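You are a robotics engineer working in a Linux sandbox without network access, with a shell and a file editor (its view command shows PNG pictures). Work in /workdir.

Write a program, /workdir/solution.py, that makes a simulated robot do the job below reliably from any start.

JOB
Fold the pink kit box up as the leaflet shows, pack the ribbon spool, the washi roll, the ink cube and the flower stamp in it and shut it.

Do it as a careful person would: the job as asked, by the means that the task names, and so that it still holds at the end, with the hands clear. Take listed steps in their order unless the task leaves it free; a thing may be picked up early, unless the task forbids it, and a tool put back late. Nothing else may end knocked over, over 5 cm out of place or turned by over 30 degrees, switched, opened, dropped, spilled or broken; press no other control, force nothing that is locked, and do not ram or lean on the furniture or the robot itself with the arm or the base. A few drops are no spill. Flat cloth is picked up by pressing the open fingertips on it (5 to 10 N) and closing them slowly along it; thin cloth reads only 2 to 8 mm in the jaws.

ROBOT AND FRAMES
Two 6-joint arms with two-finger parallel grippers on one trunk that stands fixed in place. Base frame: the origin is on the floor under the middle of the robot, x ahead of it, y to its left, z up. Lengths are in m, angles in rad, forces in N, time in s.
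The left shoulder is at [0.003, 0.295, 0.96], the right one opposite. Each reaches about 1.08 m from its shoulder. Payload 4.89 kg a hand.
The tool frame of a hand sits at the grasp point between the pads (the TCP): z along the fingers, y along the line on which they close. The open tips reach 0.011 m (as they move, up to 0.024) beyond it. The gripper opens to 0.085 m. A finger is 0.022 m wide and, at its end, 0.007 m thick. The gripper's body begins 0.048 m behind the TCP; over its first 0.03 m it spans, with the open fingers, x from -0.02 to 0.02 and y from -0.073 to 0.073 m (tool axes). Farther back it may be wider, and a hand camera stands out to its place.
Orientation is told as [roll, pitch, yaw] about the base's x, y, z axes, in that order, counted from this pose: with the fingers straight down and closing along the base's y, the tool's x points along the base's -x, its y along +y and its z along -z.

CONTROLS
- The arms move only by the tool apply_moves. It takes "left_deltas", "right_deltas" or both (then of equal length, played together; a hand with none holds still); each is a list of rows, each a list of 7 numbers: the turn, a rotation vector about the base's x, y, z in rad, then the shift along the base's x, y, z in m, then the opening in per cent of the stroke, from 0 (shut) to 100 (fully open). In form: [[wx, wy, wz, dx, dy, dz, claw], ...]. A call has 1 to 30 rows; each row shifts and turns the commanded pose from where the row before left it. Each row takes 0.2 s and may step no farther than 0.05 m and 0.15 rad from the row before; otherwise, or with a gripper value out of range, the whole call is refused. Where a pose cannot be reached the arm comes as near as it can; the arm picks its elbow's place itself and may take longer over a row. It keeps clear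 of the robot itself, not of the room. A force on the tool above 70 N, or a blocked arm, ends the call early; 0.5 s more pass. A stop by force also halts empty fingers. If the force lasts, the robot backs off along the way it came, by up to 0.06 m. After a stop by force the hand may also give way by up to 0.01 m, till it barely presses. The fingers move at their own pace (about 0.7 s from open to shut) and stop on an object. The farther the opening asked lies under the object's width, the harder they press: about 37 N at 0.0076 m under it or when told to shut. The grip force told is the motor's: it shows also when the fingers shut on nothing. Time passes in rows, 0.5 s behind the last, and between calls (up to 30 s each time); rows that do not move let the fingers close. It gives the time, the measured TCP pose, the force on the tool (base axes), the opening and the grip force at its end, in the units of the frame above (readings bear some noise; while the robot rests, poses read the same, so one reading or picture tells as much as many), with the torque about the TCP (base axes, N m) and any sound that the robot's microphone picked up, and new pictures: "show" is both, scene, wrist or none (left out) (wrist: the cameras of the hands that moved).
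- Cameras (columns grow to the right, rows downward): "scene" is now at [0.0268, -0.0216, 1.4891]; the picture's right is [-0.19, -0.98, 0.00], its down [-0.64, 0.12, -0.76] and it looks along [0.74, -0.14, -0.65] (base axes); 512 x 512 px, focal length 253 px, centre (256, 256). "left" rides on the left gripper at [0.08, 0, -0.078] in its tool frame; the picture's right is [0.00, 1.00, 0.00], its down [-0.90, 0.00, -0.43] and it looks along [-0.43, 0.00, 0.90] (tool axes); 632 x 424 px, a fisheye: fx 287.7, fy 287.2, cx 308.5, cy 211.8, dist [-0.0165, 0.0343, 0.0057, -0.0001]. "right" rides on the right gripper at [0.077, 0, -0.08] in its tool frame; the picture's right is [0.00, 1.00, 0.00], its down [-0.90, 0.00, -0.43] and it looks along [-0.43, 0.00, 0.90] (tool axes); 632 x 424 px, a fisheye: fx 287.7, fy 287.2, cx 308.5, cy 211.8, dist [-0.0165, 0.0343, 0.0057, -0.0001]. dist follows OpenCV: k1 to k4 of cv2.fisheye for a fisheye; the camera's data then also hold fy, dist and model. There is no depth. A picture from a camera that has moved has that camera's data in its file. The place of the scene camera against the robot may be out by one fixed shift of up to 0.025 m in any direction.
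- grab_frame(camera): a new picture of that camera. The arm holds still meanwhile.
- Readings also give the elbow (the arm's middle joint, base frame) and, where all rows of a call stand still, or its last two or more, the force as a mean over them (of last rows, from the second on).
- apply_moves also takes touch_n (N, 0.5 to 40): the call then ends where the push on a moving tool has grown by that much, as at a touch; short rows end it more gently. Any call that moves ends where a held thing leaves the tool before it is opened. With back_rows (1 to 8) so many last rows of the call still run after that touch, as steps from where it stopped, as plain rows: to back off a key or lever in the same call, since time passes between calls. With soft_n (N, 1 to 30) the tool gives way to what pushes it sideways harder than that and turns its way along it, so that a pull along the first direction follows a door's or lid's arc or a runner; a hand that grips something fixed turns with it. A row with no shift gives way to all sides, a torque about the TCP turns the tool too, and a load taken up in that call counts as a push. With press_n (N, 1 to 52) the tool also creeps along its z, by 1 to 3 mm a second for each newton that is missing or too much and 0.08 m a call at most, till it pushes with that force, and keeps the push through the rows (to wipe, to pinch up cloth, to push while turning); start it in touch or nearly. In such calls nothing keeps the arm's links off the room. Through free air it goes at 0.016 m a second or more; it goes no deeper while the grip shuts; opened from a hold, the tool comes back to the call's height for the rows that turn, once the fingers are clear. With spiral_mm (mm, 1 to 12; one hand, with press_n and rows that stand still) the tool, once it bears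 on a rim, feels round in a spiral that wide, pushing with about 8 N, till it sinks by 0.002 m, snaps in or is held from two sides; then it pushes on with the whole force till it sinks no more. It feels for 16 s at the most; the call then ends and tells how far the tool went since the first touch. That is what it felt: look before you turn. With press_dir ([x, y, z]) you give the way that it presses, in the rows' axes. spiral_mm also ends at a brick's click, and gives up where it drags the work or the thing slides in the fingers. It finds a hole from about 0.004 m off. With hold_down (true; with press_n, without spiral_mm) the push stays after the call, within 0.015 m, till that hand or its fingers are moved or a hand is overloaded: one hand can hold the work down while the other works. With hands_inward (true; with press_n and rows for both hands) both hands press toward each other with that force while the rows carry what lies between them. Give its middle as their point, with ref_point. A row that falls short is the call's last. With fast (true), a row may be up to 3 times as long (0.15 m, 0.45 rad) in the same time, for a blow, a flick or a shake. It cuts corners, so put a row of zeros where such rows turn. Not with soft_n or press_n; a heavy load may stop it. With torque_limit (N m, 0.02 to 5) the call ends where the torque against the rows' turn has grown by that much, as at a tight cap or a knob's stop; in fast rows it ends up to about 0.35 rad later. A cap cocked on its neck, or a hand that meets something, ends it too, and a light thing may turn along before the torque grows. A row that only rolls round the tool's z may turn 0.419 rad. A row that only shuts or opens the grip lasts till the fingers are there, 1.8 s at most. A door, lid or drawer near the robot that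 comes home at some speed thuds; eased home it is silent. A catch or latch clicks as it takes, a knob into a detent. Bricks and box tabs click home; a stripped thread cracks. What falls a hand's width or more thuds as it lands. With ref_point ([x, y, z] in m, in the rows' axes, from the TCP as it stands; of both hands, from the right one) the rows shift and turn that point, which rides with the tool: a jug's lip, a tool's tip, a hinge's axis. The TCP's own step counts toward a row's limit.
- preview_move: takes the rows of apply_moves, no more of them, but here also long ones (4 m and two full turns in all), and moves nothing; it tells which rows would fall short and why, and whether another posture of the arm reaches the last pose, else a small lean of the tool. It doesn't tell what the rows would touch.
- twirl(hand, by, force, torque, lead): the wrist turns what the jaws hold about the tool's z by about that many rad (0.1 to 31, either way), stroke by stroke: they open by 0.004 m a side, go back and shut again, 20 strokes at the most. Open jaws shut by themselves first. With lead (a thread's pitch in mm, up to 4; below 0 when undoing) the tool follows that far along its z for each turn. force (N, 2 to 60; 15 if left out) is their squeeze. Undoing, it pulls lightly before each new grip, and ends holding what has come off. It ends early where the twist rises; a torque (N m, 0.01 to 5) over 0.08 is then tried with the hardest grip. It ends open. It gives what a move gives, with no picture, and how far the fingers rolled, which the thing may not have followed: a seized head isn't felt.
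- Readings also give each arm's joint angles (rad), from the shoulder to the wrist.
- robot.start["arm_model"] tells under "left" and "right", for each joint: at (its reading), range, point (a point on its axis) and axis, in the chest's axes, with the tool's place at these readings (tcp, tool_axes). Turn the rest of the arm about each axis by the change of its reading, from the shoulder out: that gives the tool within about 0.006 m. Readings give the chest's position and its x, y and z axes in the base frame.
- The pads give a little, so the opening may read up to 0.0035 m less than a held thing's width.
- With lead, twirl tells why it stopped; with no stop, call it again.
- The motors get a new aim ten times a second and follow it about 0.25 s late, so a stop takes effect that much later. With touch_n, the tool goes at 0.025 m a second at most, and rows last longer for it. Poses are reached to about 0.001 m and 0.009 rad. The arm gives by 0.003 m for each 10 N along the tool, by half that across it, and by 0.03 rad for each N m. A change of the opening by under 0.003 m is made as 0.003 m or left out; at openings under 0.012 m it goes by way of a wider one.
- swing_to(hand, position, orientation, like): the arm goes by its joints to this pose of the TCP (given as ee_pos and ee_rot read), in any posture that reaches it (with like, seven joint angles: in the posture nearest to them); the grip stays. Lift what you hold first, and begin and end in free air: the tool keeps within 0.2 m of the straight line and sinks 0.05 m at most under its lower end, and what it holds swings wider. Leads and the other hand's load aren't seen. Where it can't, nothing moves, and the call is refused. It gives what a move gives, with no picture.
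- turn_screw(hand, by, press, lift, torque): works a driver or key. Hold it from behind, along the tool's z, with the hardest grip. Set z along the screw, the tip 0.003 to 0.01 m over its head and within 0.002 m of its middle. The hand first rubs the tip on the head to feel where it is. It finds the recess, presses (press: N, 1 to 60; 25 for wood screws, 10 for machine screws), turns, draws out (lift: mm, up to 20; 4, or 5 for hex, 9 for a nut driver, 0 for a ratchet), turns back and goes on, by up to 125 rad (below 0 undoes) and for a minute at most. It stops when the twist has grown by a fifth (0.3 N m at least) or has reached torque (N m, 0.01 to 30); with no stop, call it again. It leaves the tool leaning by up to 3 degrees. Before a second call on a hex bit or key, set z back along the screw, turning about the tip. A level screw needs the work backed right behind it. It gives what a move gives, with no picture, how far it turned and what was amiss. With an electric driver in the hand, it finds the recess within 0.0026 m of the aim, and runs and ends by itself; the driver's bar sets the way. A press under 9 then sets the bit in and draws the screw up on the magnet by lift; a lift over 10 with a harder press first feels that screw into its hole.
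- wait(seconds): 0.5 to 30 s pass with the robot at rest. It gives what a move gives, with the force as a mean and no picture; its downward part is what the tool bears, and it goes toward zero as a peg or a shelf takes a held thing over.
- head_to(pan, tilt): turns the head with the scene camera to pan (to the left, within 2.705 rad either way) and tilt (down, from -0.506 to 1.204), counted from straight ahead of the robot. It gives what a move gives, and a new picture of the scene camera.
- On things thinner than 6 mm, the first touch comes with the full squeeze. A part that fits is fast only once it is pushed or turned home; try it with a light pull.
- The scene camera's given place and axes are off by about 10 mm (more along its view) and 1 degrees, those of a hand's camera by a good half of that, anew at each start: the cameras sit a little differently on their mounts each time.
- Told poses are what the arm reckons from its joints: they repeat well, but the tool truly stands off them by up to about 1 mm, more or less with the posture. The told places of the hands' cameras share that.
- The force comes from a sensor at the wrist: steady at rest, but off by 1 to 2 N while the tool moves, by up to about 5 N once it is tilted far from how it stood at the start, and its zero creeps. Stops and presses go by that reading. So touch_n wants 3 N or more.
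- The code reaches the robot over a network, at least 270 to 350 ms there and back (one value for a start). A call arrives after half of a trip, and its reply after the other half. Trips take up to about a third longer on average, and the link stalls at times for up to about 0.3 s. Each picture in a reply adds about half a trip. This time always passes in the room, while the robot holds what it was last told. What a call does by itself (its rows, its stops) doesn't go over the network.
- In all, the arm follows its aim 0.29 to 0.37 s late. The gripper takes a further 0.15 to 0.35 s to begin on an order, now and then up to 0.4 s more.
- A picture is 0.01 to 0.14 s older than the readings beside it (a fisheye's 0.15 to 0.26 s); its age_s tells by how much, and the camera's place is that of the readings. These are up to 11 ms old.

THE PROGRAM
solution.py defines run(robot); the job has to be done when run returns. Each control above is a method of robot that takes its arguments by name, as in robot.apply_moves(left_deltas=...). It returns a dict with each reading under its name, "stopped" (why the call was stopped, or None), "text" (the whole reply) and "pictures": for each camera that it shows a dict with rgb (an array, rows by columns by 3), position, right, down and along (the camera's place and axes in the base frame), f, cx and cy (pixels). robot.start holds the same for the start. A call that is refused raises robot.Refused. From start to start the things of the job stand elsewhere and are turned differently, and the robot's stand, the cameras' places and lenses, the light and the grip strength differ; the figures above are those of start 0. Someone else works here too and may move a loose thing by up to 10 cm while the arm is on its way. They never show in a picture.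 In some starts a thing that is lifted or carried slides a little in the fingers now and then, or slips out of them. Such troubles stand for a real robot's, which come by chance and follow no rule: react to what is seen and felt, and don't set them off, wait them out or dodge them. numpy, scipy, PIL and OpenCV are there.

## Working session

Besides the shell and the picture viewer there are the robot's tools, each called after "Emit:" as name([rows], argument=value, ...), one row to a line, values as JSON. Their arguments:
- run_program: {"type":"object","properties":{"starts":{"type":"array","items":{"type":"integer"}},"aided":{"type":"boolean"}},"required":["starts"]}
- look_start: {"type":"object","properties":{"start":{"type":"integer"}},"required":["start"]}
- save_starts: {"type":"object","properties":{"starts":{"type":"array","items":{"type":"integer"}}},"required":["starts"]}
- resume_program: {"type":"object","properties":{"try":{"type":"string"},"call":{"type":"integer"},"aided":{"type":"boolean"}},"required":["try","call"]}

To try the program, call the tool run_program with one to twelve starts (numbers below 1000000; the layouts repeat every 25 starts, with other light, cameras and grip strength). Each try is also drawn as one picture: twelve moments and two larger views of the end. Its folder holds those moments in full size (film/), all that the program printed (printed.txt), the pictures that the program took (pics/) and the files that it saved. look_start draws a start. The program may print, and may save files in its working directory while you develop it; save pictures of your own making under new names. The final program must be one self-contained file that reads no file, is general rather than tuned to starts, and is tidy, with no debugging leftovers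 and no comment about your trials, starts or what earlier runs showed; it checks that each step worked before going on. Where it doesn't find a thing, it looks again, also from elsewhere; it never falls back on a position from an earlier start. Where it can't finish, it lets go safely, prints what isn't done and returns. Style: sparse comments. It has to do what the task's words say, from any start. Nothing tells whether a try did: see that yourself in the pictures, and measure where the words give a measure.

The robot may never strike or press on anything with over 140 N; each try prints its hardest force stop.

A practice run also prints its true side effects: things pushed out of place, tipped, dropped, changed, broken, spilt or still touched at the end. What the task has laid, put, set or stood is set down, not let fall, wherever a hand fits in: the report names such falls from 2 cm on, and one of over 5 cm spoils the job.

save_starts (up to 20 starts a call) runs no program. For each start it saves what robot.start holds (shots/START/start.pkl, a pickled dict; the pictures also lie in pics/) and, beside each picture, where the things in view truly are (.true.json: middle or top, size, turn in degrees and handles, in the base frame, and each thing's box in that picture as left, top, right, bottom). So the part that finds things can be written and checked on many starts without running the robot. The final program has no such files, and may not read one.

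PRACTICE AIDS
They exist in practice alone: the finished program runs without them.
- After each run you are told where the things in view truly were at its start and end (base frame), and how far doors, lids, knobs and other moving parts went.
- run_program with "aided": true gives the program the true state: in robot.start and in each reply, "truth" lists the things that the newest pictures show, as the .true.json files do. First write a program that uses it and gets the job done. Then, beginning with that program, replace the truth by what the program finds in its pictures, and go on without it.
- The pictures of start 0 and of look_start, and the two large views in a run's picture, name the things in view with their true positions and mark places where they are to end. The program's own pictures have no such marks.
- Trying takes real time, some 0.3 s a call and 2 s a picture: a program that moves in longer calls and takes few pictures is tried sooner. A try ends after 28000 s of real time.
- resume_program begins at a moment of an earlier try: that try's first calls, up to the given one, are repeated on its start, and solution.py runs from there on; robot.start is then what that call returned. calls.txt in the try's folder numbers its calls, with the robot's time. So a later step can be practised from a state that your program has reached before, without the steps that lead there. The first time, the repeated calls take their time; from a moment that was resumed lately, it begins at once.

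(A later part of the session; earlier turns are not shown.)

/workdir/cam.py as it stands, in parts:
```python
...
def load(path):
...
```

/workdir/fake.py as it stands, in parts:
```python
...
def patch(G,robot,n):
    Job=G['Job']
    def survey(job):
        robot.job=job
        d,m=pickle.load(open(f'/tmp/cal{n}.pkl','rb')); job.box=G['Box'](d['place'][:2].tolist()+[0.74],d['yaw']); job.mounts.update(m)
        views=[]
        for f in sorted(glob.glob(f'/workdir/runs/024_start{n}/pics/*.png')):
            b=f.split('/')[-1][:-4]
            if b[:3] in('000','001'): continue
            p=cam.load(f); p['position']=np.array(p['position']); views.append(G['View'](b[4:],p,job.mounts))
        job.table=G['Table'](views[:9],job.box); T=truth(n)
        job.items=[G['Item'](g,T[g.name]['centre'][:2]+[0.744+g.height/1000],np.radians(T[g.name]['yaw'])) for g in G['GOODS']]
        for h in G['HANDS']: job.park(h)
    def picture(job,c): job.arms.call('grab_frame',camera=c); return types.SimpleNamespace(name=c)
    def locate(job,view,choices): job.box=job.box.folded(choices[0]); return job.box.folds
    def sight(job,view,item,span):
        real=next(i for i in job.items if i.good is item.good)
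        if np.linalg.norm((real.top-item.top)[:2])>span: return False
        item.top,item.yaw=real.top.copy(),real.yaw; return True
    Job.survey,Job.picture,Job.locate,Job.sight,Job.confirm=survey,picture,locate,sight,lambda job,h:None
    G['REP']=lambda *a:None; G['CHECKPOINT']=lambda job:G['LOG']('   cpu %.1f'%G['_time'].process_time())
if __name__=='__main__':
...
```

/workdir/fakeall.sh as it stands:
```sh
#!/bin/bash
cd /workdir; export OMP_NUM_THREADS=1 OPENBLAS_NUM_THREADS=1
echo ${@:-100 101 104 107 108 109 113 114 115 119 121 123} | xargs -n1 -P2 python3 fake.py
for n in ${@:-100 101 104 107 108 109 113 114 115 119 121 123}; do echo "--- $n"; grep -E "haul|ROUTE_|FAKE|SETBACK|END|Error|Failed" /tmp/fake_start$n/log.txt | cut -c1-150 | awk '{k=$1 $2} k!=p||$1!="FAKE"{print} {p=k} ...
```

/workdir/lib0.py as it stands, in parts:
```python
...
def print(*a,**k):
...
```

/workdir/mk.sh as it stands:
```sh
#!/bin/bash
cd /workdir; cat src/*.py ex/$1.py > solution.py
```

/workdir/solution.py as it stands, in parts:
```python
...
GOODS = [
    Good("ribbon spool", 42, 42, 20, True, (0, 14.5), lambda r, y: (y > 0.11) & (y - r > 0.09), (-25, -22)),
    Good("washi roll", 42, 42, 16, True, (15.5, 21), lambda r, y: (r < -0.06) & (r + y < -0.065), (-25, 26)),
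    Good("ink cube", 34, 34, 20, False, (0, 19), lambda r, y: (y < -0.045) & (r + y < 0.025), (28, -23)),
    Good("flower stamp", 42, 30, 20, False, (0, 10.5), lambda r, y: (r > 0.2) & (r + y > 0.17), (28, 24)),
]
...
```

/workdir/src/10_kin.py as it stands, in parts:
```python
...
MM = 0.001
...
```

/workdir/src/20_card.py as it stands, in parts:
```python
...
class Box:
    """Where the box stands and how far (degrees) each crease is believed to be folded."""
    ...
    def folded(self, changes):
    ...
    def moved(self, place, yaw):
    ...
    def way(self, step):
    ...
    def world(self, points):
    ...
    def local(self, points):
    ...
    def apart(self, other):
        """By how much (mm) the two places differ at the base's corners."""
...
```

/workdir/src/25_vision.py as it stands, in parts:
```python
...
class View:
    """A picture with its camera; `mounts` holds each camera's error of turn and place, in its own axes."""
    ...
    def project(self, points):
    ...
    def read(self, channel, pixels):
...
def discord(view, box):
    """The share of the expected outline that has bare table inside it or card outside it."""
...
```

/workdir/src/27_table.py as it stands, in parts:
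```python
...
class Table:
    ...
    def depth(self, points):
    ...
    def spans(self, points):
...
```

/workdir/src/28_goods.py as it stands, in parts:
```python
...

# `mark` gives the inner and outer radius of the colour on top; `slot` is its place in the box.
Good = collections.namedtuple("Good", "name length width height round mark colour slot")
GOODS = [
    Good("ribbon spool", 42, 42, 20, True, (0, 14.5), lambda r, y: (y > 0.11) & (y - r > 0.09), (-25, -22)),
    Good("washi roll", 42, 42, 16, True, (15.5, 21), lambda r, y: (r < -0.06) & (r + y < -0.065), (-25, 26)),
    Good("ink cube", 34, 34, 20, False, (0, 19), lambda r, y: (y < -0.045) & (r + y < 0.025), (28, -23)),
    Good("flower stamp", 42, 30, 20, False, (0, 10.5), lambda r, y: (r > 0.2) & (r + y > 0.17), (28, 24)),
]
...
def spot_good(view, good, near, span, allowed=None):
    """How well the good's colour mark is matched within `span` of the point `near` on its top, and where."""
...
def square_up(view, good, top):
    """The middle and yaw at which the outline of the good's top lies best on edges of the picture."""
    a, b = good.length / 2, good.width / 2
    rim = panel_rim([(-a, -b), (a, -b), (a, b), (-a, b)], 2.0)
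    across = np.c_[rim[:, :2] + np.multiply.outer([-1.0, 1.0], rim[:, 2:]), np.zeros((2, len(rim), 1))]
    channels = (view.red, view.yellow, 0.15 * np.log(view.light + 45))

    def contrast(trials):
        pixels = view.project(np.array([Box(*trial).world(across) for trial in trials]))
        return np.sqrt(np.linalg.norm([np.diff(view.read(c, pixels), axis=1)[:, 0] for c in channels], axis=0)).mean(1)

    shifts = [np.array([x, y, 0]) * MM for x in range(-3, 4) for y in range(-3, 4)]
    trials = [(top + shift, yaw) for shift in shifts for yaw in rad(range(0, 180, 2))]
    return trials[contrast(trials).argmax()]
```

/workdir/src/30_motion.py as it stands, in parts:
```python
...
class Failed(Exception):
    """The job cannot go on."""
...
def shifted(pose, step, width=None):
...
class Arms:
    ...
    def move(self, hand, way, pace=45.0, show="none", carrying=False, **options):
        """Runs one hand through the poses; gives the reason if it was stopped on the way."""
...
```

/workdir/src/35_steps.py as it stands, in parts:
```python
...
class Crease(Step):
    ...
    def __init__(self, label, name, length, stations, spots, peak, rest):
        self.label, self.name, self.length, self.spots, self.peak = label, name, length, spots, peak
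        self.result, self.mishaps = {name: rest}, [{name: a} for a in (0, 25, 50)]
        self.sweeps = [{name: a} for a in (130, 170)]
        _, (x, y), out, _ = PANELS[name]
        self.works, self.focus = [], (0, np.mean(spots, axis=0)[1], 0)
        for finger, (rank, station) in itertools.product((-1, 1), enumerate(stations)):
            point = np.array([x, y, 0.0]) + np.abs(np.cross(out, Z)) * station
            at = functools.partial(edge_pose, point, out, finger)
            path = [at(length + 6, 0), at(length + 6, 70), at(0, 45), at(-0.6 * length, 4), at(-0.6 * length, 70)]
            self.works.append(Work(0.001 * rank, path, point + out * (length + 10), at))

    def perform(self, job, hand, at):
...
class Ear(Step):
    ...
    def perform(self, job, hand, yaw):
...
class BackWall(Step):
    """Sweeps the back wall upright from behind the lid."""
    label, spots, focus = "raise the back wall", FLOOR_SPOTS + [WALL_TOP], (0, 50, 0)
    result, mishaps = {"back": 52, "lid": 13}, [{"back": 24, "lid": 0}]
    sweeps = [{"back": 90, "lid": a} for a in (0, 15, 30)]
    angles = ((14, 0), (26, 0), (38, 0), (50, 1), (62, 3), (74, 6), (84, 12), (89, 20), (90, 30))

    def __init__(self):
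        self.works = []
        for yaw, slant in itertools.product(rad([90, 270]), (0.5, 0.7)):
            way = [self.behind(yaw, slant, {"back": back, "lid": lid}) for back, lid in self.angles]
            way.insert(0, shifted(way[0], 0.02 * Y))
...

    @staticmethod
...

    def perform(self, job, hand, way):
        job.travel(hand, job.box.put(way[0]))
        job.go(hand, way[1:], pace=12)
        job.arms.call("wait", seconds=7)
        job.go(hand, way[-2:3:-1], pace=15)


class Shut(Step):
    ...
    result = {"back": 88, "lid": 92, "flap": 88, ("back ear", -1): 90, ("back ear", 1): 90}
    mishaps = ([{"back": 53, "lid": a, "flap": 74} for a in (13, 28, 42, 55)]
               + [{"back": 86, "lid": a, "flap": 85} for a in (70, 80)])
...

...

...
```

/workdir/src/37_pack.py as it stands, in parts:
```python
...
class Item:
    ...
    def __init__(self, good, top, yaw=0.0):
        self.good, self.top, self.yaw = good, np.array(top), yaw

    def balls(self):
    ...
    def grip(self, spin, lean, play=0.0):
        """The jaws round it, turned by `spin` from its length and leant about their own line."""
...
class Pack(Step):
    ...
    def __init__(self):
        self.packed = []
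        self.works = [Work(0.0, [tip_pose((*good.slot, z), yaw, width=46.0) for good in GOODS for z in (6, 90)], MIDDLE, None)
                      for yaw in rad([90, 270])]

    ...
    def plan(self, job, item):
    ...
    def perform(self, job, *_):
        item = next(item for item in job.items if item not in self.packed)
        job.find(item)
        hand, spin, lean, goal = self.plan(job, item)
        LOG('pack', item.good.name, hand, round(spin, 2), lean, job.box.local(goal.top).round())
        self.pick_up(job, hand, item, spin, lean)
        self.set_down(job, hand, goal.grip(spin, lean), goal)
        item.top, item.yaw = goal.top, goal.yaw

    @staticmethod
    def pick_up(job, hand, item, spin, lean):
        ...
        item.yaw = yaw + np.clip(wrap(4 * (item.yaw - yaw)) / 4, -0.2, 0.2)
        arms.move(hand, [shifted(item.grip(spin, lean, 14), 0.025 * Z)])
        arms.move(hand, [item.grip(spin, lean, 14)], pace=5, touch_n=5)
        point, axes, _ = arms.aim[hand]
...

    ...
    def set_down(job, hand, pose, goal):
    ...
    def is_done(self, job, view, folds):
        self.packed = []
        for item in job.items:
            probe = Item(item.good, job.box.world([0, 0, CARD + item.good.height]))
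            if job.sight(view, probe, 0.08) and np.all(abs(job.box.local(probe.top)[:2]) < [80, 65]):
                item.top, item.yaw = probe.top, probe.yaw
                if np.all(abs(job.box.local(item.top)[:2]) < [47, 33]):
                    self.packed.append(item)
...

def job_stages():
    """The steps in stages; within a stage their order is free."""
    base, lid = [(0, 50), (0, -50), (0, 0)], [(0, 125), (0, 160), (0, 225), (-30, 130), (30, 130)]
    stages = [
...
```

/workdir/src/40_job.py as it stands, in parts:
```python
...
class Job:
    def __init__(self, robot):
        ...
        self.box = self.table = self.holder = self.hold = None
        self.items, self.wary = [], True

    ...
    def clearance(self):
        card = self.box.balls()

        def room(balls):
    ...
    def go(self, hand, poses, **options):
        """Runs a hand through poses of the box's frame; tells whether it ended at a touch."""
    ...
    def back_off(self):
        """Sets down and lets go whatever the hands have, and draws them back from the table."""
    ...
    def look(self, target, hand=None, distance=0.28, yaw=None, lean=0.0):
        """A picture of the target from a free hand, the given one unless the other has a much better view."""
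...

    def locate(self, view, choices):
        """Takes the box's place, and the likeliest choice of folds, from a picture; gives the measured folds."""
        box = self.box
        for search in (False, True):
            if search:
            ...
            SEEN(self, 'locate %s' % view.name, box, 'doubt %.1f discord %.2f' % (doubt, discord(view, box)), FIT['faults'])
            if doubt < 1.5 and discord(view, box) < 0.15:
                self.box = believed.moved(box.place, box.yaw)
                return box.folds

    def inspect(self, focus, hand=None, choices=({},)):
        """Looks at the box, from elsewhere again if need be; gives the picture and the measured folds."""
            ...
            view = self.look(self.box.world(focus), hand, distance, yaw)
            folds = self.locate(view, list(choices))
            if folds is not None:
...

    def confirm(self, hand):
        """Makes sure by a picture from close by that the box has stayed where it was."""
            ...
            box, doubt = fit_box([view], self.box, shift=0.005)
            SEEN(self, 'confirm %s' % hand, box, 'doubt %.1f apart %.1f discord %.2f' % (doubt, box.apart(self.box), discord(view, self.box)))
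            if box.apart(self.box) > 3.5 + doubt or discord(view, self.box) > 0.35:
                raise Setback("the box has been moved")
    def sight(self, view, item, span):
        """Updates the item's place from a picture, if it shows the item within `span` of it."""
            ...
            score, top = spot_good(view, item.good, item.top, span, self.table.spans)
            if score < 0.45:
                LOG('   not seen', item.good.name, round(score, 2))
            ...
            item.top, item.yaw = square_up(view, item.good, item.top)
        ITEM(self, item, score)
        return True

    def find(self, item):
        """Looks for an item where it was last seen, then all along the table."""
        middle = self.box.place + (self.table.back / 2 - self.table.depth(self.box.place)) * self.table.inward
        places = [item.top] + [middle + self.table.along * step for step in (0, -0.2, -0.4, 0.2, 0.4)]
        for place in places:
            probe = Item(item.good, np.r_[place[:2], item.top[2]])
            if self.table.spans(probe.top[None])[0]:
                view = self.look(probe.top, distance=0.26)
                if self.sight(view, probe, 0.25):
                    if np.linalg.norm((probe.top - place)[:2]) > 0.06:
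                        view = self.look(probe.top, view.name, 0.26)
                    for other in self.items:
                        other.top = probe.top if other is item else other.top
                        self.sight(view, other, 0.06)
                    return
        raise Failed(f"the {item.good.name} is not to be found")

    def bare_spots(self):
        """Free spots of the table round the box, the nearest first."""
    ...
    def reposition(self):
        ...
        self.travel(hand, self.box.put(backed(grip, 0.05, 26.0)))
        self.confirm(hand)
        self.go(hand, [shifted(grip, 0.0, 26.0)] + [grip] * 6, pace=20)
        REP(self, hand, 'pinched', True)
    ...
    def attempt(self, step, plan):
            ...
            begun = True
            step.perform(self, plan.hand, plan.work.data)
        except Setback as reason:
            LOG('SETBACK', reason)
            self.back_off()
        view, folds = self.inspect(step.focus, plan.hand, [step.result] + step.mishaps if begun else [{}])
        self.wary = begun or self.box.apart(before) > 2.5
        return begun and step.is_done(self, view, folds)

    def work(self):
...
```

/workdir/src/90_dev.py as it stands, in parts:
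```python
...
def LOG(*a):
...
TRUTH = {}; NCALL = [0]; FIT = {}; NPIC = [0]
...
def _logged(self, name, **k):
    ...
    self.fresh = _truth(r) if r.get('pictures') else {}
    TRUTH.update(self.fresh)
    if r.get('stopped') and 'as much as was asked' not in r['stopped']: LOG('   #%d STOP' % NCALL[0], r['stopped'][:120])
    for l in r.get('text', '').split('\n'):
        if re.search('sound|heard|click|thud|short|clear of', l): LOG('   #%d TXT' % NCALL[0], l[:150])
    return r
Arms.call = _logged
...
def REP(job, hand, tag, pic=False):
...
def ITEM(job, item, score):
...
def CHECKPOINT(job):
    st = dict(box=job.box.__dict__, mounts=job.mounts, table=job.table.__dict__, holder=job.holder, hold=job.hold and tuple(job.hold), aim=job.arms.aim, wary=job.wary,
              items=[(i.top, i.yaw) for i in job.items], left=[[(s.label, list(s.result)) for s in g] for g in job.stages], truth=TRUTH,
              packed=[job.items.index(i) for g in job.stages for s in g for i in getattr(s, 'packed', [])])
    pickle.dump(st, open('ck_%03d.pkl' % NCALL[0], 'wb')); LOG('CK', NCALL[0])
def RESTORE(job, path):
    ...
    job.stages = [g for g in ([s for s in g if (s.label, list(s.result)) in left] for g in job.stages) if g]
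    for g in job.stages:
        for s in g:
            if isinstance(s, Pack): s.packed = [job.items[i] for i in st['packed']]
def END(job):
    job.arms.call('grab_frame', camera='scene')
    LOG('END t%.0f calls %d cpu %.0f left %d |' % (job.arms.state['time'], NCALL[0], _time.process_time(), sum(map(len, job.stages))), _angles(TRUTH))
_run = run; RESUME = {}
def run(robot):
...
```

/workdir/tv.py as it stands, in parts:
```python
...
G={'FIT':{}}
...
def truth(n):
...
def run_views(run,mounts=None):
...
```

View /workdir/v.png

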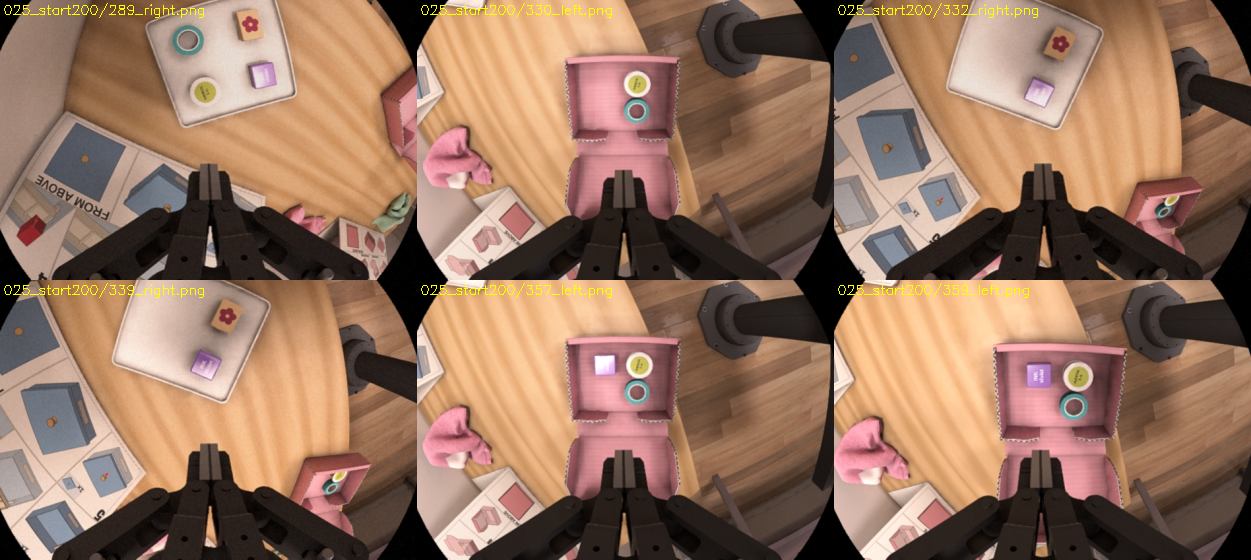

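```bash
cd /workdir && cat > /tmp/t3.py <<'EOF'
exec(open('tv.py').read())
def at(f,pts):
    p=cam.load(f); p['position']=np.array(p['position']); v=View('left',p,{'left':np.zeros(6)})
    for nm,(x,y,r) in pts.items():
        s=np.s_[int(y/.66)-r:int(y/.66)+r,int(x/.66)-r:int(x/.66)+r]
        print(f[-13:],nm,'r',np.percentile(v.red[s],[10,50,90]).round(3),'y',np.percentile(v.yellow[s],[10,50,90]).round(3),'L',np.median(v.light[s]).round())
d='runs/025_start200/pics/'
at(d+'332_right.png',{'ink':(1040-834,91,12),'tray':(990-834,60,10),'stamp':(1061-834,44,5)})
at(d+'357_left.png',{'ink':(604-417,365-280,11),'floor':(604-417,395-280,10),'spool':(639-417,365-280,8)})
at(d+'359_left.png',{'ink':(1038-834,376-280,13)})
at(d+'330_left.png',{'ear':(673-417,132,4)})
# tray white and ink over the survey runs
for n in (100,101,104,107,108,109,113,114,115,119,121,123):
    dd,m=pickle.load(open(f'/tmp/cal{n}.pkl','rb')); T=truth(n%25); out=[]
    for v in run_views(f'024_start{n}',m):
        if v.name=='scene': continue
        c=np.array(T['ink cube']['centre'])+[0,0,.01]; t=np.mean([T[g.name]['centre'] for g in GOODS],0); t[2]=.744
        px=v.project(np.array([c,t]))
        if np.linalg.norm(px[0]-v.centre)<170 and px[0][1]<260 and px[0][1]>10:
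            out.append('%s ink %.3f %.3f tray %.3f %.3f L%.0f'%(v.name[0],*[v.read(ch,px)[i] for i in (0,1) for ch in (v.red,v.yellow)],v.read(v.light,px)[1]))
    print(n,' | '.join(out[:1]+out[-1:]))
EOF
python3 /tmp/t3.py
```

```text
332_right.png ink r [0.026 0.056 0.085] y [-0.079 -0.036 -0.011] L 600.0
332_right.png tray r [0.035 0.038 0.042] y [0.019 0.021 0.024] L 605.0
332_right.png stamp r [0.138 0.26  0.304] y [-0.035 -0.003  0.051] L 216.0
/357_left.png ink r [-0.     0.003  0.046] y [-0.051 -0.003  0.   ] L 762.0
/357_left.png floor r [0.108 0.116 0.123] y [-0.012 -0.011 -0.01 ] L 599.0
/357_left.png spool r [0.026 0.027 0.029] y [0.172 0.181 0.189] L 475.0
/359_left.png ink r [0.053 0.08  0.1  ] y [-0.133 -0.1   -0.064] L 574.0
/330_left.png ear r [0.077 0.108 0.163] y [-0.006  0.01   0.06 ] L 279.0
100 r ink 0.096 -0.106 tray 0.046 0.019 L470 | r ink 0.101 -0.115 tray 0.046 0.019 L488
101 r ink 0.037 -0.039 tray -0.000 -0.000 L765 | r ink 0.037 -0.039 tray -0.000 -0.000 L765
104 
107 
108 r ink 0.058 -0.105 tray 0.022 0.001 L548 | r ink 0.058 -0.105 tray 0.022 0.001 L548
109 
113 
114 r ink 0.078 -0.121 tray 0.001 0.002 L748 | r ink 0.088 -0.144 tray 0.008 0.000 L724
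115 r ink 0.073 -0.074 tray 0.038 0.023 L598 | r ink 0.073 -0.074 tray 0.038 0.023 L598
119 
121 r ink 0.052 -0.065 tray 0.034 0.011 L586 | r ink 0.052 -0.065 tray 0.034 0.011 L586
123 r ink 0.102 -0.113 tray 0.050 0.012 L561 | r ink 0.102 -0.113 tray 0.050 0.012 L561
```

```bash
cd /workdir && python3 - <<'EOF'
def sub(f,*pairs):
    s=open(f).read()
    for a,b in zip(pairs[::2],pairs[1::2]):
        assert s.count(a)==1,(f,a,s.count(a))
        s=s.replace(a,b)
    open(f,'w').write(s)
open('ed.py','w').write('''def sub(f,*pairs):
    s=open(f).read()
    for a,b in zip(pairs[::2],pairs[1::2]):
        assert s.count(a)==1,(f,a,s.count(a))
        s=s.replace(a,b)
    open(f,'w').write(s)
''')
sub('src/28_goods.py',
"`mark` gives the inner and outer radius of the colour on top; `slot` is its place in the box.","`mark` gives the radii of the colour on top, `least` the match that counts as seen, `slot` the place in the box.",
"mark colour slot","mark least colour slot",
"(0, 14.5), lambda","(0, 14.5), 0.45, lambda","(15.5, 21), lambda","(15.5, 21), 0.4, lambda",
"(0, 19), lambda r, y: (y < -0.045) & (r + y < 0.025)","(0, 19), 0.25, lambda r, y: (y < -0.025) & (r + 2 * y < 0) & (r > 0)",
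"(0, 10.5), lambda","(0, 10.5), 0.55, lambda",
"for x in range(-3, 4) for y in range(-3, 4)]","for x in range(-4, 5) for y in range(-4, 5)]")
sub('src/35_steps.py','{"back": 52, "lid": 13}, [','{"back": 49, "lid": 12}, [','{"back": 53, "lid": a, "flap": 74}','{"back": 51, "lid": a, "flap": 74}',
"""        job.go(hand, way[1:], pace=12)
""","""        job.go(hand, way[1:], pace=12)
        REP(job, hand, 'swept', True)
""")
sub('src/37_pack.py',
"self.good, self.top, self.yaw = good, np.array(top), yaw\n",
"""self.good, self.top, self.yaw, self.seen = good, np.array(top), yaw, False

    def packed(self, box):
        return self.seen and np.all(abs(box.local(self.top)[:2]) < [47, 32])
""",
"        self.packed = []\n        self.works","        self.works",
"""        item = next(item for item in job.items if item not in self.packed)
        job.find(item)
""","""        item = next((item for item in job.items if not item.packed(job.box)), job.items[0])
        job.find(item)
        if item.packed(job.box):
            return
""",
"""        self.pick_up(job, hand, item, spin, lean)
        self.set_down(job, hand, goal.grip(spin, lean), goal)
        item.top, item.yaw = goal.top, goal.yaw
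""","""        self.pick_up(job, hand, item, spin, lean)
        self.set_down(job, hand, goal.grip(spin, lean), goal)
        item.top, item.yaw = goal.top, goal.yaw
""",
"""        arms.move(hand, [shifted(item.grip(spin, lean, 14), 0.025 * Z)])
""","""        item.seen = False
        arms.move(hand, [shifted(item.grip(spin, lean, 14), 0.025 * Z)])
""")
s=open('src/37_pack.py').read()
a=s.index("        self.packed = []\n        for item"); b=s.index("\n\ndef job_stages")
s=s[:a]+'''        for item in job.items:
            if np.linalg.norm(item.top - job.box.place) < 0.12:
                job.sight(view, item, 0.04)
        return all(item.packed(job.box) for item in job.items)
'''+s[b:]
open('src/37_pack.py','w').write(s)
sub('src/40_job.py',
"self.items, self.wary = [], True","self.items, self.wary, self.outcomes = [], True, [{}]",
"        card = self.box.balls()\n","        card = np.unique(np.vstack([self.box.folded(folds).balls() for folds in self.outcomes]).round(4), axis=0)\n",
'''    def locate(self, view, choices):
        """Takes the box's place, and the likeliest choice of folds, from a picture; gives the measured folds."""
        box = self.box
''','''    def locate(self, view):
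        """Takes the box's place, and the likeliest outcome of the last step, from a picture; gives the measured folds."""
        box, choices = self.box, self.outcomes
''',
"""            if doubt < 1.5 and discord(view, box) < 0.15:
                self.box = believed.moved(box.place, box.yaw)
""","""            if doubt < 2.2 and discord(view, box) < 0.15:
                self.box, self.outcomes = believed.moved(box.place, box.yaw), [{}]
""",
"def inspect(self, focus, hand=None, choices=({},)):","def inspect(self, focus, hand=None):",
"self.locate(view, list(choices))","self.locate(view)",
"def confirm(self, hand):","def confirm(self, hand, play=4.0):",
"discord(view, self.box)))\n            if box.apart(self.box) > 3.5 + doubt or discord(view, self.box) > 0.35:","discord(view, box)))\n            if box.apart(self.box) > play + doubt or discord(view, box) > 0.35:",
"if score < 0.45:","if score < item.good.least:",
"""        ITEM(self, item, score)
        return True
""","""        ITEM(self, item, score)
        item.seen = True
        return True
""",
"""        self.confirm(hand)
        self.go(hand, [shifted(grip""","""        self.confirm(hand, 7.0)
        self.go(hand, [shifted(grip""",
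"""            step.perform(self, plan.hand, plan.work.data)
        except Setback as reason:
            LOG('SETBACK', reason)
            self.back_off()
        view, folds = self.inspect(step.focus, plan.hand, [step.result] + step.mishaps if begun else [{}])
""","""            step.perform(self, plan.hand, plan.work.data)
        except Setback as reason:
            LOG('SETBACK', reason)
            self.back_off()
        self.outcomes = [step.result] + step.mishaps if begun else [{}]
        view, folds = self.inspect(step.focus, plan.hand)
""")
s=open('src/40_job.py').read()
a=s.index("    def find(self, item):"); b=s.index("    def bare_spots")
s=s[:a]+'''    def find(self, item):
        """Looks for an item where it was last seen, from two sides, then all along the table."""
        middle = self.box.place + (self.table.back / 2 - self.table.depth(self.box.place)) * self.table.inward
        places = [item.top] * 2 + [middle + self.table.along * step for step in (0, -0.2, -0.4, 0.2, 0.4)]
        for place, lean in zip(places, itertools.cycle((0.0, 0.45))):
            item.top = np.r_[place[:2], item.top[2]]
            if self.table.spans(item.top[None])[0]:
                view = self.look(item.top, distance=0.26, lean=lean)
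                if self.sight(view, item, 0.25):
                    if np.linalg.norm((item.top - place)[:2]) > 0.06:
                        view = self.look(item.top, view.name, 0.26)
                    for other in self.items:
                        if np.linalg.norm(other.top - item.top) < 0.15:
                            self.sight(view, other, 0.06)
                    return
        raise Failed(f"the {item.good.name} is not to be found")

'''+s[b:]
open('src/40_job.py','w').write(s)
sub('src/90_dev.py',"items=[(i.top, i.yaw) for i in job.items]","items=[(i.top, i.yaw) for i in job.items], seen=[i.seen for i in job.items]",
""", truth=TRUTH,
              packed=[job.items.index(i) for g in job.stages for s in g for i in getattr(s, 'packed', [])])""",", truth=TRUTH)",
"""    for g in job.stages:
        for s in g:
            if isinstance(s, Pack): s.packed = [job.items[i] for i in st['packed']]
""","""    for i, s in zip(job.items, st.get('seen', [])): i.seen = s
""",
"    TRUTH.update(self.fresh)\n","""    TRUTH.update(self.fresh)
    if name == 'grab_frame':
        os.makedirs('v', exist_ok=True); p = dict(r['pictures'][k['camera']]); p['rgb'] = cv2.imencode('.png', np.asarray(p['rgb']))[1]
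        pickle.dump((k['camera'], p, self.fresh, JOB[0].box and JOB[0].box.__dict__, JOB[0].mounts, JOB[0].outcomes), open('v/%03d.pkl' % NCALL[0], 'wb'))
""",
"_run = run;","""JOB = [None]; _init = Job.__init__
def _init2(job, robot): JOB[0] = job; _init(job, robot)
Job.__init__ = _init2
_run = run;""")
sub('fake.py',"def locate(job,view,choices): job.box=job.box.folded(choices[0]); return","def locate(job,view): job.box=job.box.folded(job.outcomes[0]); job.outcomes=[{}]; return","item.top,item.yaw=real.top.copy(),real.yaw; return True","item.seen=True; return True",
"    G['REP']=","    G['Arms'].call=G['_call']\n    G['REP']=")
EOF
cat >> tv.py <<'EOF'
def shot(run,n):
    name,p,T,b,m,oc=pickle.load(open(f'runs/{run}/v/{n:03d}.pkl','rb')); p['rgb']=cv2.imdecode(p['rgb'],1)
    v=View(name,p,m); v.truth=T; v.outcomes=oc; v.box=b and Box(b['place'],b['yaw'],b['folds']); return v
EOF
cat > /tmp/t4.py <<'EOF'
exec(open('tv.py').read())
st=pickle.load(open('runs/025_start200/ck_309.pkl','rb'))
b=Box(st['box']['place'],st['box']['yaw'])
for tag,c in (('289_right',[.86,-.409,.764]),('332_right',[.86,-.409,.764]),('339_right',[.86,-.409,.764]),('357_left',None),('355_left',None),('353_left',None),('359_left',None),('365_left',None)):
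    p=cam.load(f'runs/025_start200/pics/{tag}.png'); p['position']=np.array(p['position']); v=View(tag[4:],p,st['mounts'])
    c=np.array(c) if c else b.world([28,-22,23])
    s,t=spot_good(v,GOODS[2],c,0.06); t2,yaw=square_up(v,GOODS[2],t)
    print(tag,round(s,2),((t-c)/MM).round(1),((t2-c)/MM).round(1),np.degrees(yaw)%90)
EOF
python3 /tmp/t4.py; ./mk.sh none; ./fakeall.sh 109 104
```

```text
289_right 0.67 [-1.4 -1.6 -0. ] [-0.4 -1.6 -0. ] 42.0
332_right 0.5 [-2.2 -2.5 -0. ] [-2.2 -1.5 -0. ] 42.0
339_right 0.8 [-1.3 -2.1 -0. ] [-1.3 -1.1 -0. ] 42.0
357_left 0.49 [0.2 2.  0. ] [0.2 2.  0. ] 66.0
355_left 0.47 [-0.7  2.   0. ] [0.3 1.  0. ] 66.0
353_left 0.27 [-0.5  2.   0. ] [-0.5  3.   0. ] 66.0
359_left 0.9 [ 0.4  1.3 -0. ] [ 0.4  1.3 -0. ] 66.0
365_left 0.4 [-0.2  2.   0. ] [-0.2  3.   0. ] 68.0
--- 109
END t646 calls 0 cpu 20 left 0 | 
--- 104
haul 584 goals 1 trials 9 of 9 ('left', array([0.69 , 0.257, 0.74 ]), 20, 73)
TypeError: patch.<locals>.<lambda>() takes 2 positional arguments but 3 were given
```

```bash
cd /workdir && sed -i 's/lambda job,h:None/lambda job,*h:None/' fake.py && ./fakeall.sh 104 107; ./mk.sh none
```

```text
--- 104
haul 584 goals 1 trials 9 of 9 ('left', array([0.69 , 0.257, 0.74 ]), 20, 73)
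SETBACK no free way for the right hand
END t689 calls 0 cpu 25 left 0 | 
--- 107
haul 430 goals 81 trials 3 of 8 ('left', array([0.532, 0.421, 0.74 ]), -110, -133)
haul 766 goals 48 trials 5 of 5 ('left', array([0.638, 0.315, 0.74 ]), 33, 143)
END t684 calls 0 cpu 37 left 0 | 
```

Emit:
run_program(starts=[201,202,203,205,206,207,208,210,213,215,217,223], aided=true)

```text
start 201: the program ran to its end; ended at 939 s after 344 calls; force stops 0; side effects: baby tee was pushed out of place; picture: runs/026_start201/film.png
truly, at the start (base frame, m): pink kit box middle [0.742, -0.148, 0.742], turned -82.0 degrees; ribbon spool middle [0.8, -0.561, 0.754], turned -162.0 degrees; pink kit box inside top [0.744, -0.148, 0.743], turned -82.0 degrees; washi roll middle [0.726, -0.581, 0.752], turned -162.0 degrees; ink cube middle [0.777, -0.478, 0.754], turned -167.0 degrees; flower stamp middle [0.706, -0.498, 0.754], turned -167.0 degrees; pink kit box left front ear middle [0.636, -0.056, 0.742], turned to -0.0 degrees (shut 90.0, open 0.0); pink kit box inner wall middle [0.598, -0.168, 0.742], turned to 0.0 degrees (shut 90.0, open 0.0); pink kit box wall top middle [0.625, -0.164, 0.742], turned to 0.0 degrees (shut 90.0, open 0.0); pink kit box front wall middle [0.652, -0.16, 0.742], turned to -0.0 degrees (shut 90.0, open 0.0); pink kit box left side middle [0.728, -0.043, 0.742], turned to 0.0 degrees (shut 90.0, open 0.0); goods tray middle [0.752, -0.53, 0.746], turned -165.0 degrees; pink kit box right front ear middle [0.665, -0.265, 0.742], turned to -0.0 degrees (shut 90.0, open 0.0); pink kit box left back ear middle [0.817, -0.031, 0.741], turned to 0.0 degrees (shut 90.0, open 0.0); pink kit box right side middle [0.756, -0.253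, 0.742], turned to -0.0 degrees (shut 90.0, open 0.0); pink kit box back wall middle [0.832, -0.136, 0.742], turned to 0.2 degrees (shut 90.0, open 0.0)
truly, at the end (base frame, m): pink kit box inside top [0.672, -0.005, 0.743], turned -24.0 degrees; pink kit box wall top middle [0.645, -0.065, 0.79], turned to 89.4 degrees (shut 90.0, open 0.0); pink kit box front wall middle [0.644, -0.068, 0.766], turned to 89.4 degrees (shut 90.0, open 0.0); pink kit box left lid wing middle [0.603, 0.029, 0.772], turned to 90.2 degrees (shut 90.0, open 0.0); pink kit box inner wall middle [0.647, -0.061, 0.766], turned to 89.7 degrees (shut 90.0, open 0.0); pink kit box left side middle [0.596, 0.027, 0.766], turned to 89.5 degrees (shut 90.0, open 0.0); pink kit box lid flap middle [0.649, -0.057, 0.771], turned to 87.2 degrees (shut 90.0, open 0.0); pink kit box back wall middle [0.699, 0.055, 0.766], turned to 87.3 degrees (shut 90.0, open 0.0); pink kit box lid middle [0.674, 0.0, 0.79], turned to 92.3 degrees (shut 90.0, open 0.0); pink kit box right lid wing middle [0.743, -0.034, 0.772], turned to 91.5 degrees (shut 90.0, open 0.0); pink kit box right side middle [0.746, -0.04, 0.766], turned to 89.5 degrees (shut 90.0, open 0.0); goods tray middle [0.752, -0.53, 0.746], turned -165.0 degrees
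truly, parts that move: pink kit box left front ear turns from 90 (shut) to 0 (open) degrees: -0 at the start, -10.1 to 149.5 on the way, 89.6 at the end; pink kit box inner wall turns from 90 (shut) to 0 (open) degrees: 0 at the start, 0 to 109.3 on the way, 89.7 at the end; pink kit box wall top turns from 90 (shut) to 0 (open) degrees: 0 at the start, -0.3 to 97.2 on the way, 89.4 at the end; pink kit box front wall turns from 90 (shut) to 0 (open) degrees: -0 at the start, -4.3 to 90.6 on the way, 89.4 at the end; pink kit box left side turns from 90 (shut) to 0 (open) degrees: 0 at the start, 0 to 139.4 on the way, 89.5 at the end; pink kit box right front ear turns from 90 (shut) to 0 (open) degrees: -0 at the start, -4.9 to 149.6 on the way, 89.6 at the end; pink kit box left back ear turns from 90 (shut) to 0 (open) degrees: 0 at the start, -10.1 to 148.8 on the way, 89.4 at the end; pink kit box right side turns from 90 (shut) to 0 (open) degrees: -0 at the start, -0 to 136.9 on the way, 89.5 at the end

start 202: the program ran to its end; ended at 861 s after 305 calls; force stops 0; side effects: none; picture: runs/026_start202/film.png
truly, at the start (base frame, m): pink kit box middle [0.82, -0.044, 0.741], turned 25.0 degrees; ribbon spool middle [0.836, -0.37, 0.754], turned -23.0 degrees; pink kit box inside top [0.819, -0.042, 0.743], turned 25.0 degrees; washi roll middle [0.905, -0.402, 0.752], turned -23.0 degrees; ink cube middle [0.799, -0.447, 0.754], turned -28.0 degrees; flower stamp middle [0.866, -0.479, 0.754], turned -28.0 degrees; pink kit box left lid wing middle [0.658, 0.078, 0.741], turned to 0.0 degrees (shut 90.0, open 0.0); pink kit box left back ear middle [0.686, -0.007, 0.741], turned to 0.0 degrees (shut 90.0, open 0.0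); pink kit box lid flap middle [0.71, 0.189, 0.741], turned to 0.0 degrees (shut 90.0, open 0.0); pink kit box lid middle [0.745, 0.116, 0.741], turned to -0.0 degrees (shut 90.0, open 0.0); pink kit box back wall middle [0.781, 0.039, 0.741], turned to -0.0 degrees (shut 90.0, open 0.0); pink kit box left side middle [0.724, -0.089, 0.741], turned to -0.0 degrees (shut 90.0, open 0.0); pink kit box right lid wing middle [0.829, 0.159, 0.741], turned to 0.0 degrees (shut 90.0, open 0.0); door middle [0.05, -0.622, 0.999], turned to 0.0 degrees (shut 0.0, open 100.0); pink kit box right back ear middle [0.877, 0.083, 0.741], turned to 0.0 degrees (shut 90.0, open 0.0); pink kit box left front ear middle [0.764, -0.172, 0.741], turned to -0.0 degrees (shut 90.0, open 0.0)
truly, at the end (base frame, m): pink kit box inside top [0.744, -0.016, 0.743], turned -13.0 degrees; pink kit box wall top middle [0.729, -0.079, 0.789], turned to 90.7 degrees (shut 90.0, open 0.0); pink kit box front wall middle [0.728, -0.082, 0.766], turned to 89.4 degrees (shut 90.0, open 0.0); pink kit box inner wall middle [0.73, -0.075, 0.766], turned to 88.4 degrees (shut 90.0, open 0.0); pink kit box lid flap middle [0.731, -0.071, 0.771], turned to 87.2 degrees (shut 90.0, open 0.0); pink kit box left lid wing middle [0.669, 0.004, 0.772], turned to 89.6 degrees (shut 90.0, open 0.0); pink kit box left side middle [0.664, 0.001, 0.766], turned to 89.5 degrees (shut 90.0, open 0.0); pink kit box back wall middle [0.759, 0.049, 0.766], turned to 87.3 degrees (shut 90.0, open 0.0); pink kit box lid middle [0.745, -0.01, 0.79], turned to 92.3 degrees (shut 90.0, open 0.0); goods tray middle [0.852, -0.425, 0.746], turned -25.0 degrees
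truly, parts that move: pink kit box left lid wing turns from 90 (shut) to 0 (open) degrees: 0 at the start, 0 to 152.8 on the way, 89.6 at the end; pink kit box left back ear turns from 90 (shut) to 0 (open) degrees: 0 at the start, -4.7 to 147.8 on the way, 89.4 at the end; pink kit box lid flap turns from 90 (shut) to 0 (open) degrees: 0 at the start, 0 to 128.9 on the way, 87.2 at the end; pink kit box lid turns from 90 (shut) to 0 (open) degrees: -0 at the start, -0.2 to 92.3 on the way, 92.3 at the end; pink kit box back wall turns from 90 (shut) to 0 (open) degrees: -0 at the start, -1.2 to 90.5 on the way, 87.3 at the end; pink kit box left side turns from 90 (shut) to 0 (open) degrees: -0 at the start, -0 to 136.8 on the way, 89.5 at the end; pink kit box right lid wing turns from 90 (shut) to 0 (open) degrees: 0 at the start, 0 to 149.9 on the way, 88.3 at the end; door turns from 0 (shut) to 100 (open) degrees: 0 at the start, 0 to 0 on the way, 0 at the end

start 203: the program ran to its end; ended at 869 s after 319 calls; force stops 0; side effects: none; picture: runs/026_start203/film.png
truly, at the start (base frame, m): pink kit box middle [0.798, -0.074, 0.741], turned 26.0 degrees; ribbon spool middle [0.883, -0.41, 0.754], turned -138.0 degrees; pink kit box inside top [0.797, -0.072, 0.743], turned 26.0 degrees; washi roll middle [0.824, -0.458, 0.752], turned -138.0 degrees; ink cube middle [0.828, -0.343, 0.754], turned -143.0 degrees; flower stamp middle [0.771, -0.39, 0.754], turned -143.0 degrees; pink kit box left lid wing middle [0.633, 0.044, 0.741], turned to 0.0 degrees (shut 90.0, open 0.0); pink kit box left back ear middle [0.664, -0.04, 0.741], turned to 0.0 degrees (shut 90.0, open 0.0); pink kit box lid middle [0.72, 0.084, 0.741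], turned to -0.0 degrees (shut 90.0, open 0.0); pink kit box back wall middle [0.758, 0.008, 0.741], turned to -0.0 degrees (shut 90.0, open 0.0); pink kit box lid flap middle [0.683, 0.157, 0.741], turned to -0.0 degrees (shut 90.0, open 0.0); pink kit box left side middle [0.704, -0.121, 0.741], turned to -0.0 degrees (shut 90.0, open 0.0); pink kit box right lid wing middle [0.803, 0.129, 0.741], turned to 0.0 degrees (shut 90.0, open 0.0); pink kit box right back ear middle [0.852, 0.054, 0.741], turned to 0.0 degrees (shut 90.0, open 0.0); pink kit box right side middle [0.893, -0.027, 0.741], turned to 0.0 degrees (shut 90.0, open 0.0); pink kit box left front ear middle [0.745, -0.203, 0.741], turned to -0.0 degrees (shut 90.0, open 0.0)
truly, at the end (base frame, m): pink kit box inside top [0.739, -0.014, 0.743], turned -14.0 degrees; pink kit box wall top middle [0.723, -0.077, 0.789], turned to 90.8 degrees (shut 90.0, open 0.0); pink kit box front wall middle [0.722, -0.08, 0.766], turned to 89.4 degrees (shut 90.0, open 0.0); pink kit box inner wall middle [0.724, -0.073, 0.766], turned to 88.4 degrees (shut 90.0, open 0.0); pink kit box lid flap middle [0.725, -0.069, 0.77], turned to 87.0 degrees (shut 90.0, open 0.0); pink kit box left lid wing middle [0.665, 0.008, 0.772], turned to 89.7 degrees (shut 90.0, open 0.0); pink kit box left side middle [0.659, 0.005, 0.766], turned to 89.5 degrees (shut 90.0, open 0.0); pink kit box back wall middle [0.755, 0.05, 0.766], turned to 87.3 degrees (shut 90.0, open 0.0); goods tray middle [0.826, -0.401, 0.746], turned -140.0 degrees; pink kit box lid middle [0.74, -0.009, 0.789], turned to 92.6 degrees (shut 90.0, open 0.0)
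truly, parts that move: pink kit box left lid wing turns from 90 (shut) to 0 (open) degrees: 0 at the start, 0 to 153.9 on the way, 89.7 at the end; pink kit box left back ear turns from 90 (shut) to 0 (open) degrees: 0 at the start, -5.4 to 147.3 on the way, 89.4 at the end; pink kit box lid turns from 90 (shut) to 0 (open) degrees: -0 at the start, -0.2 to 92.6 on the way, 92.6 at the end; pink kit box back wall turns from 90 (shut) to 0 (open) degrees: -0 at the start, -5.9 to 90.5 on the way, 87.3 at the end; pink kit box lid flap turns from 90 (shut) to 0 (open) degrees: -0 at the start, -0 to 124.7 on the way, 87 at the end; pink kit box left side turns from 90 (shut) to 0 (open) degrees: -0 at the start, -0 to 137.2 on the way, 89.5 at the end; pink kit box right lid wing turns from 90 (shut) to 0 (open) degrees: 0 at the start, 0 to 152.9 on the way, 90.2 at the end; pink kit box right back ear turns from 90 (shut) to 0 (open) degrees: 0 at the start, -7.5 to 146.9 on the way, 89.4 at the end

start 205: the program ran to its end; ended at 813 s after 302 calls; force stops 0; side effects: none; picture: runs/026_start205/film.png
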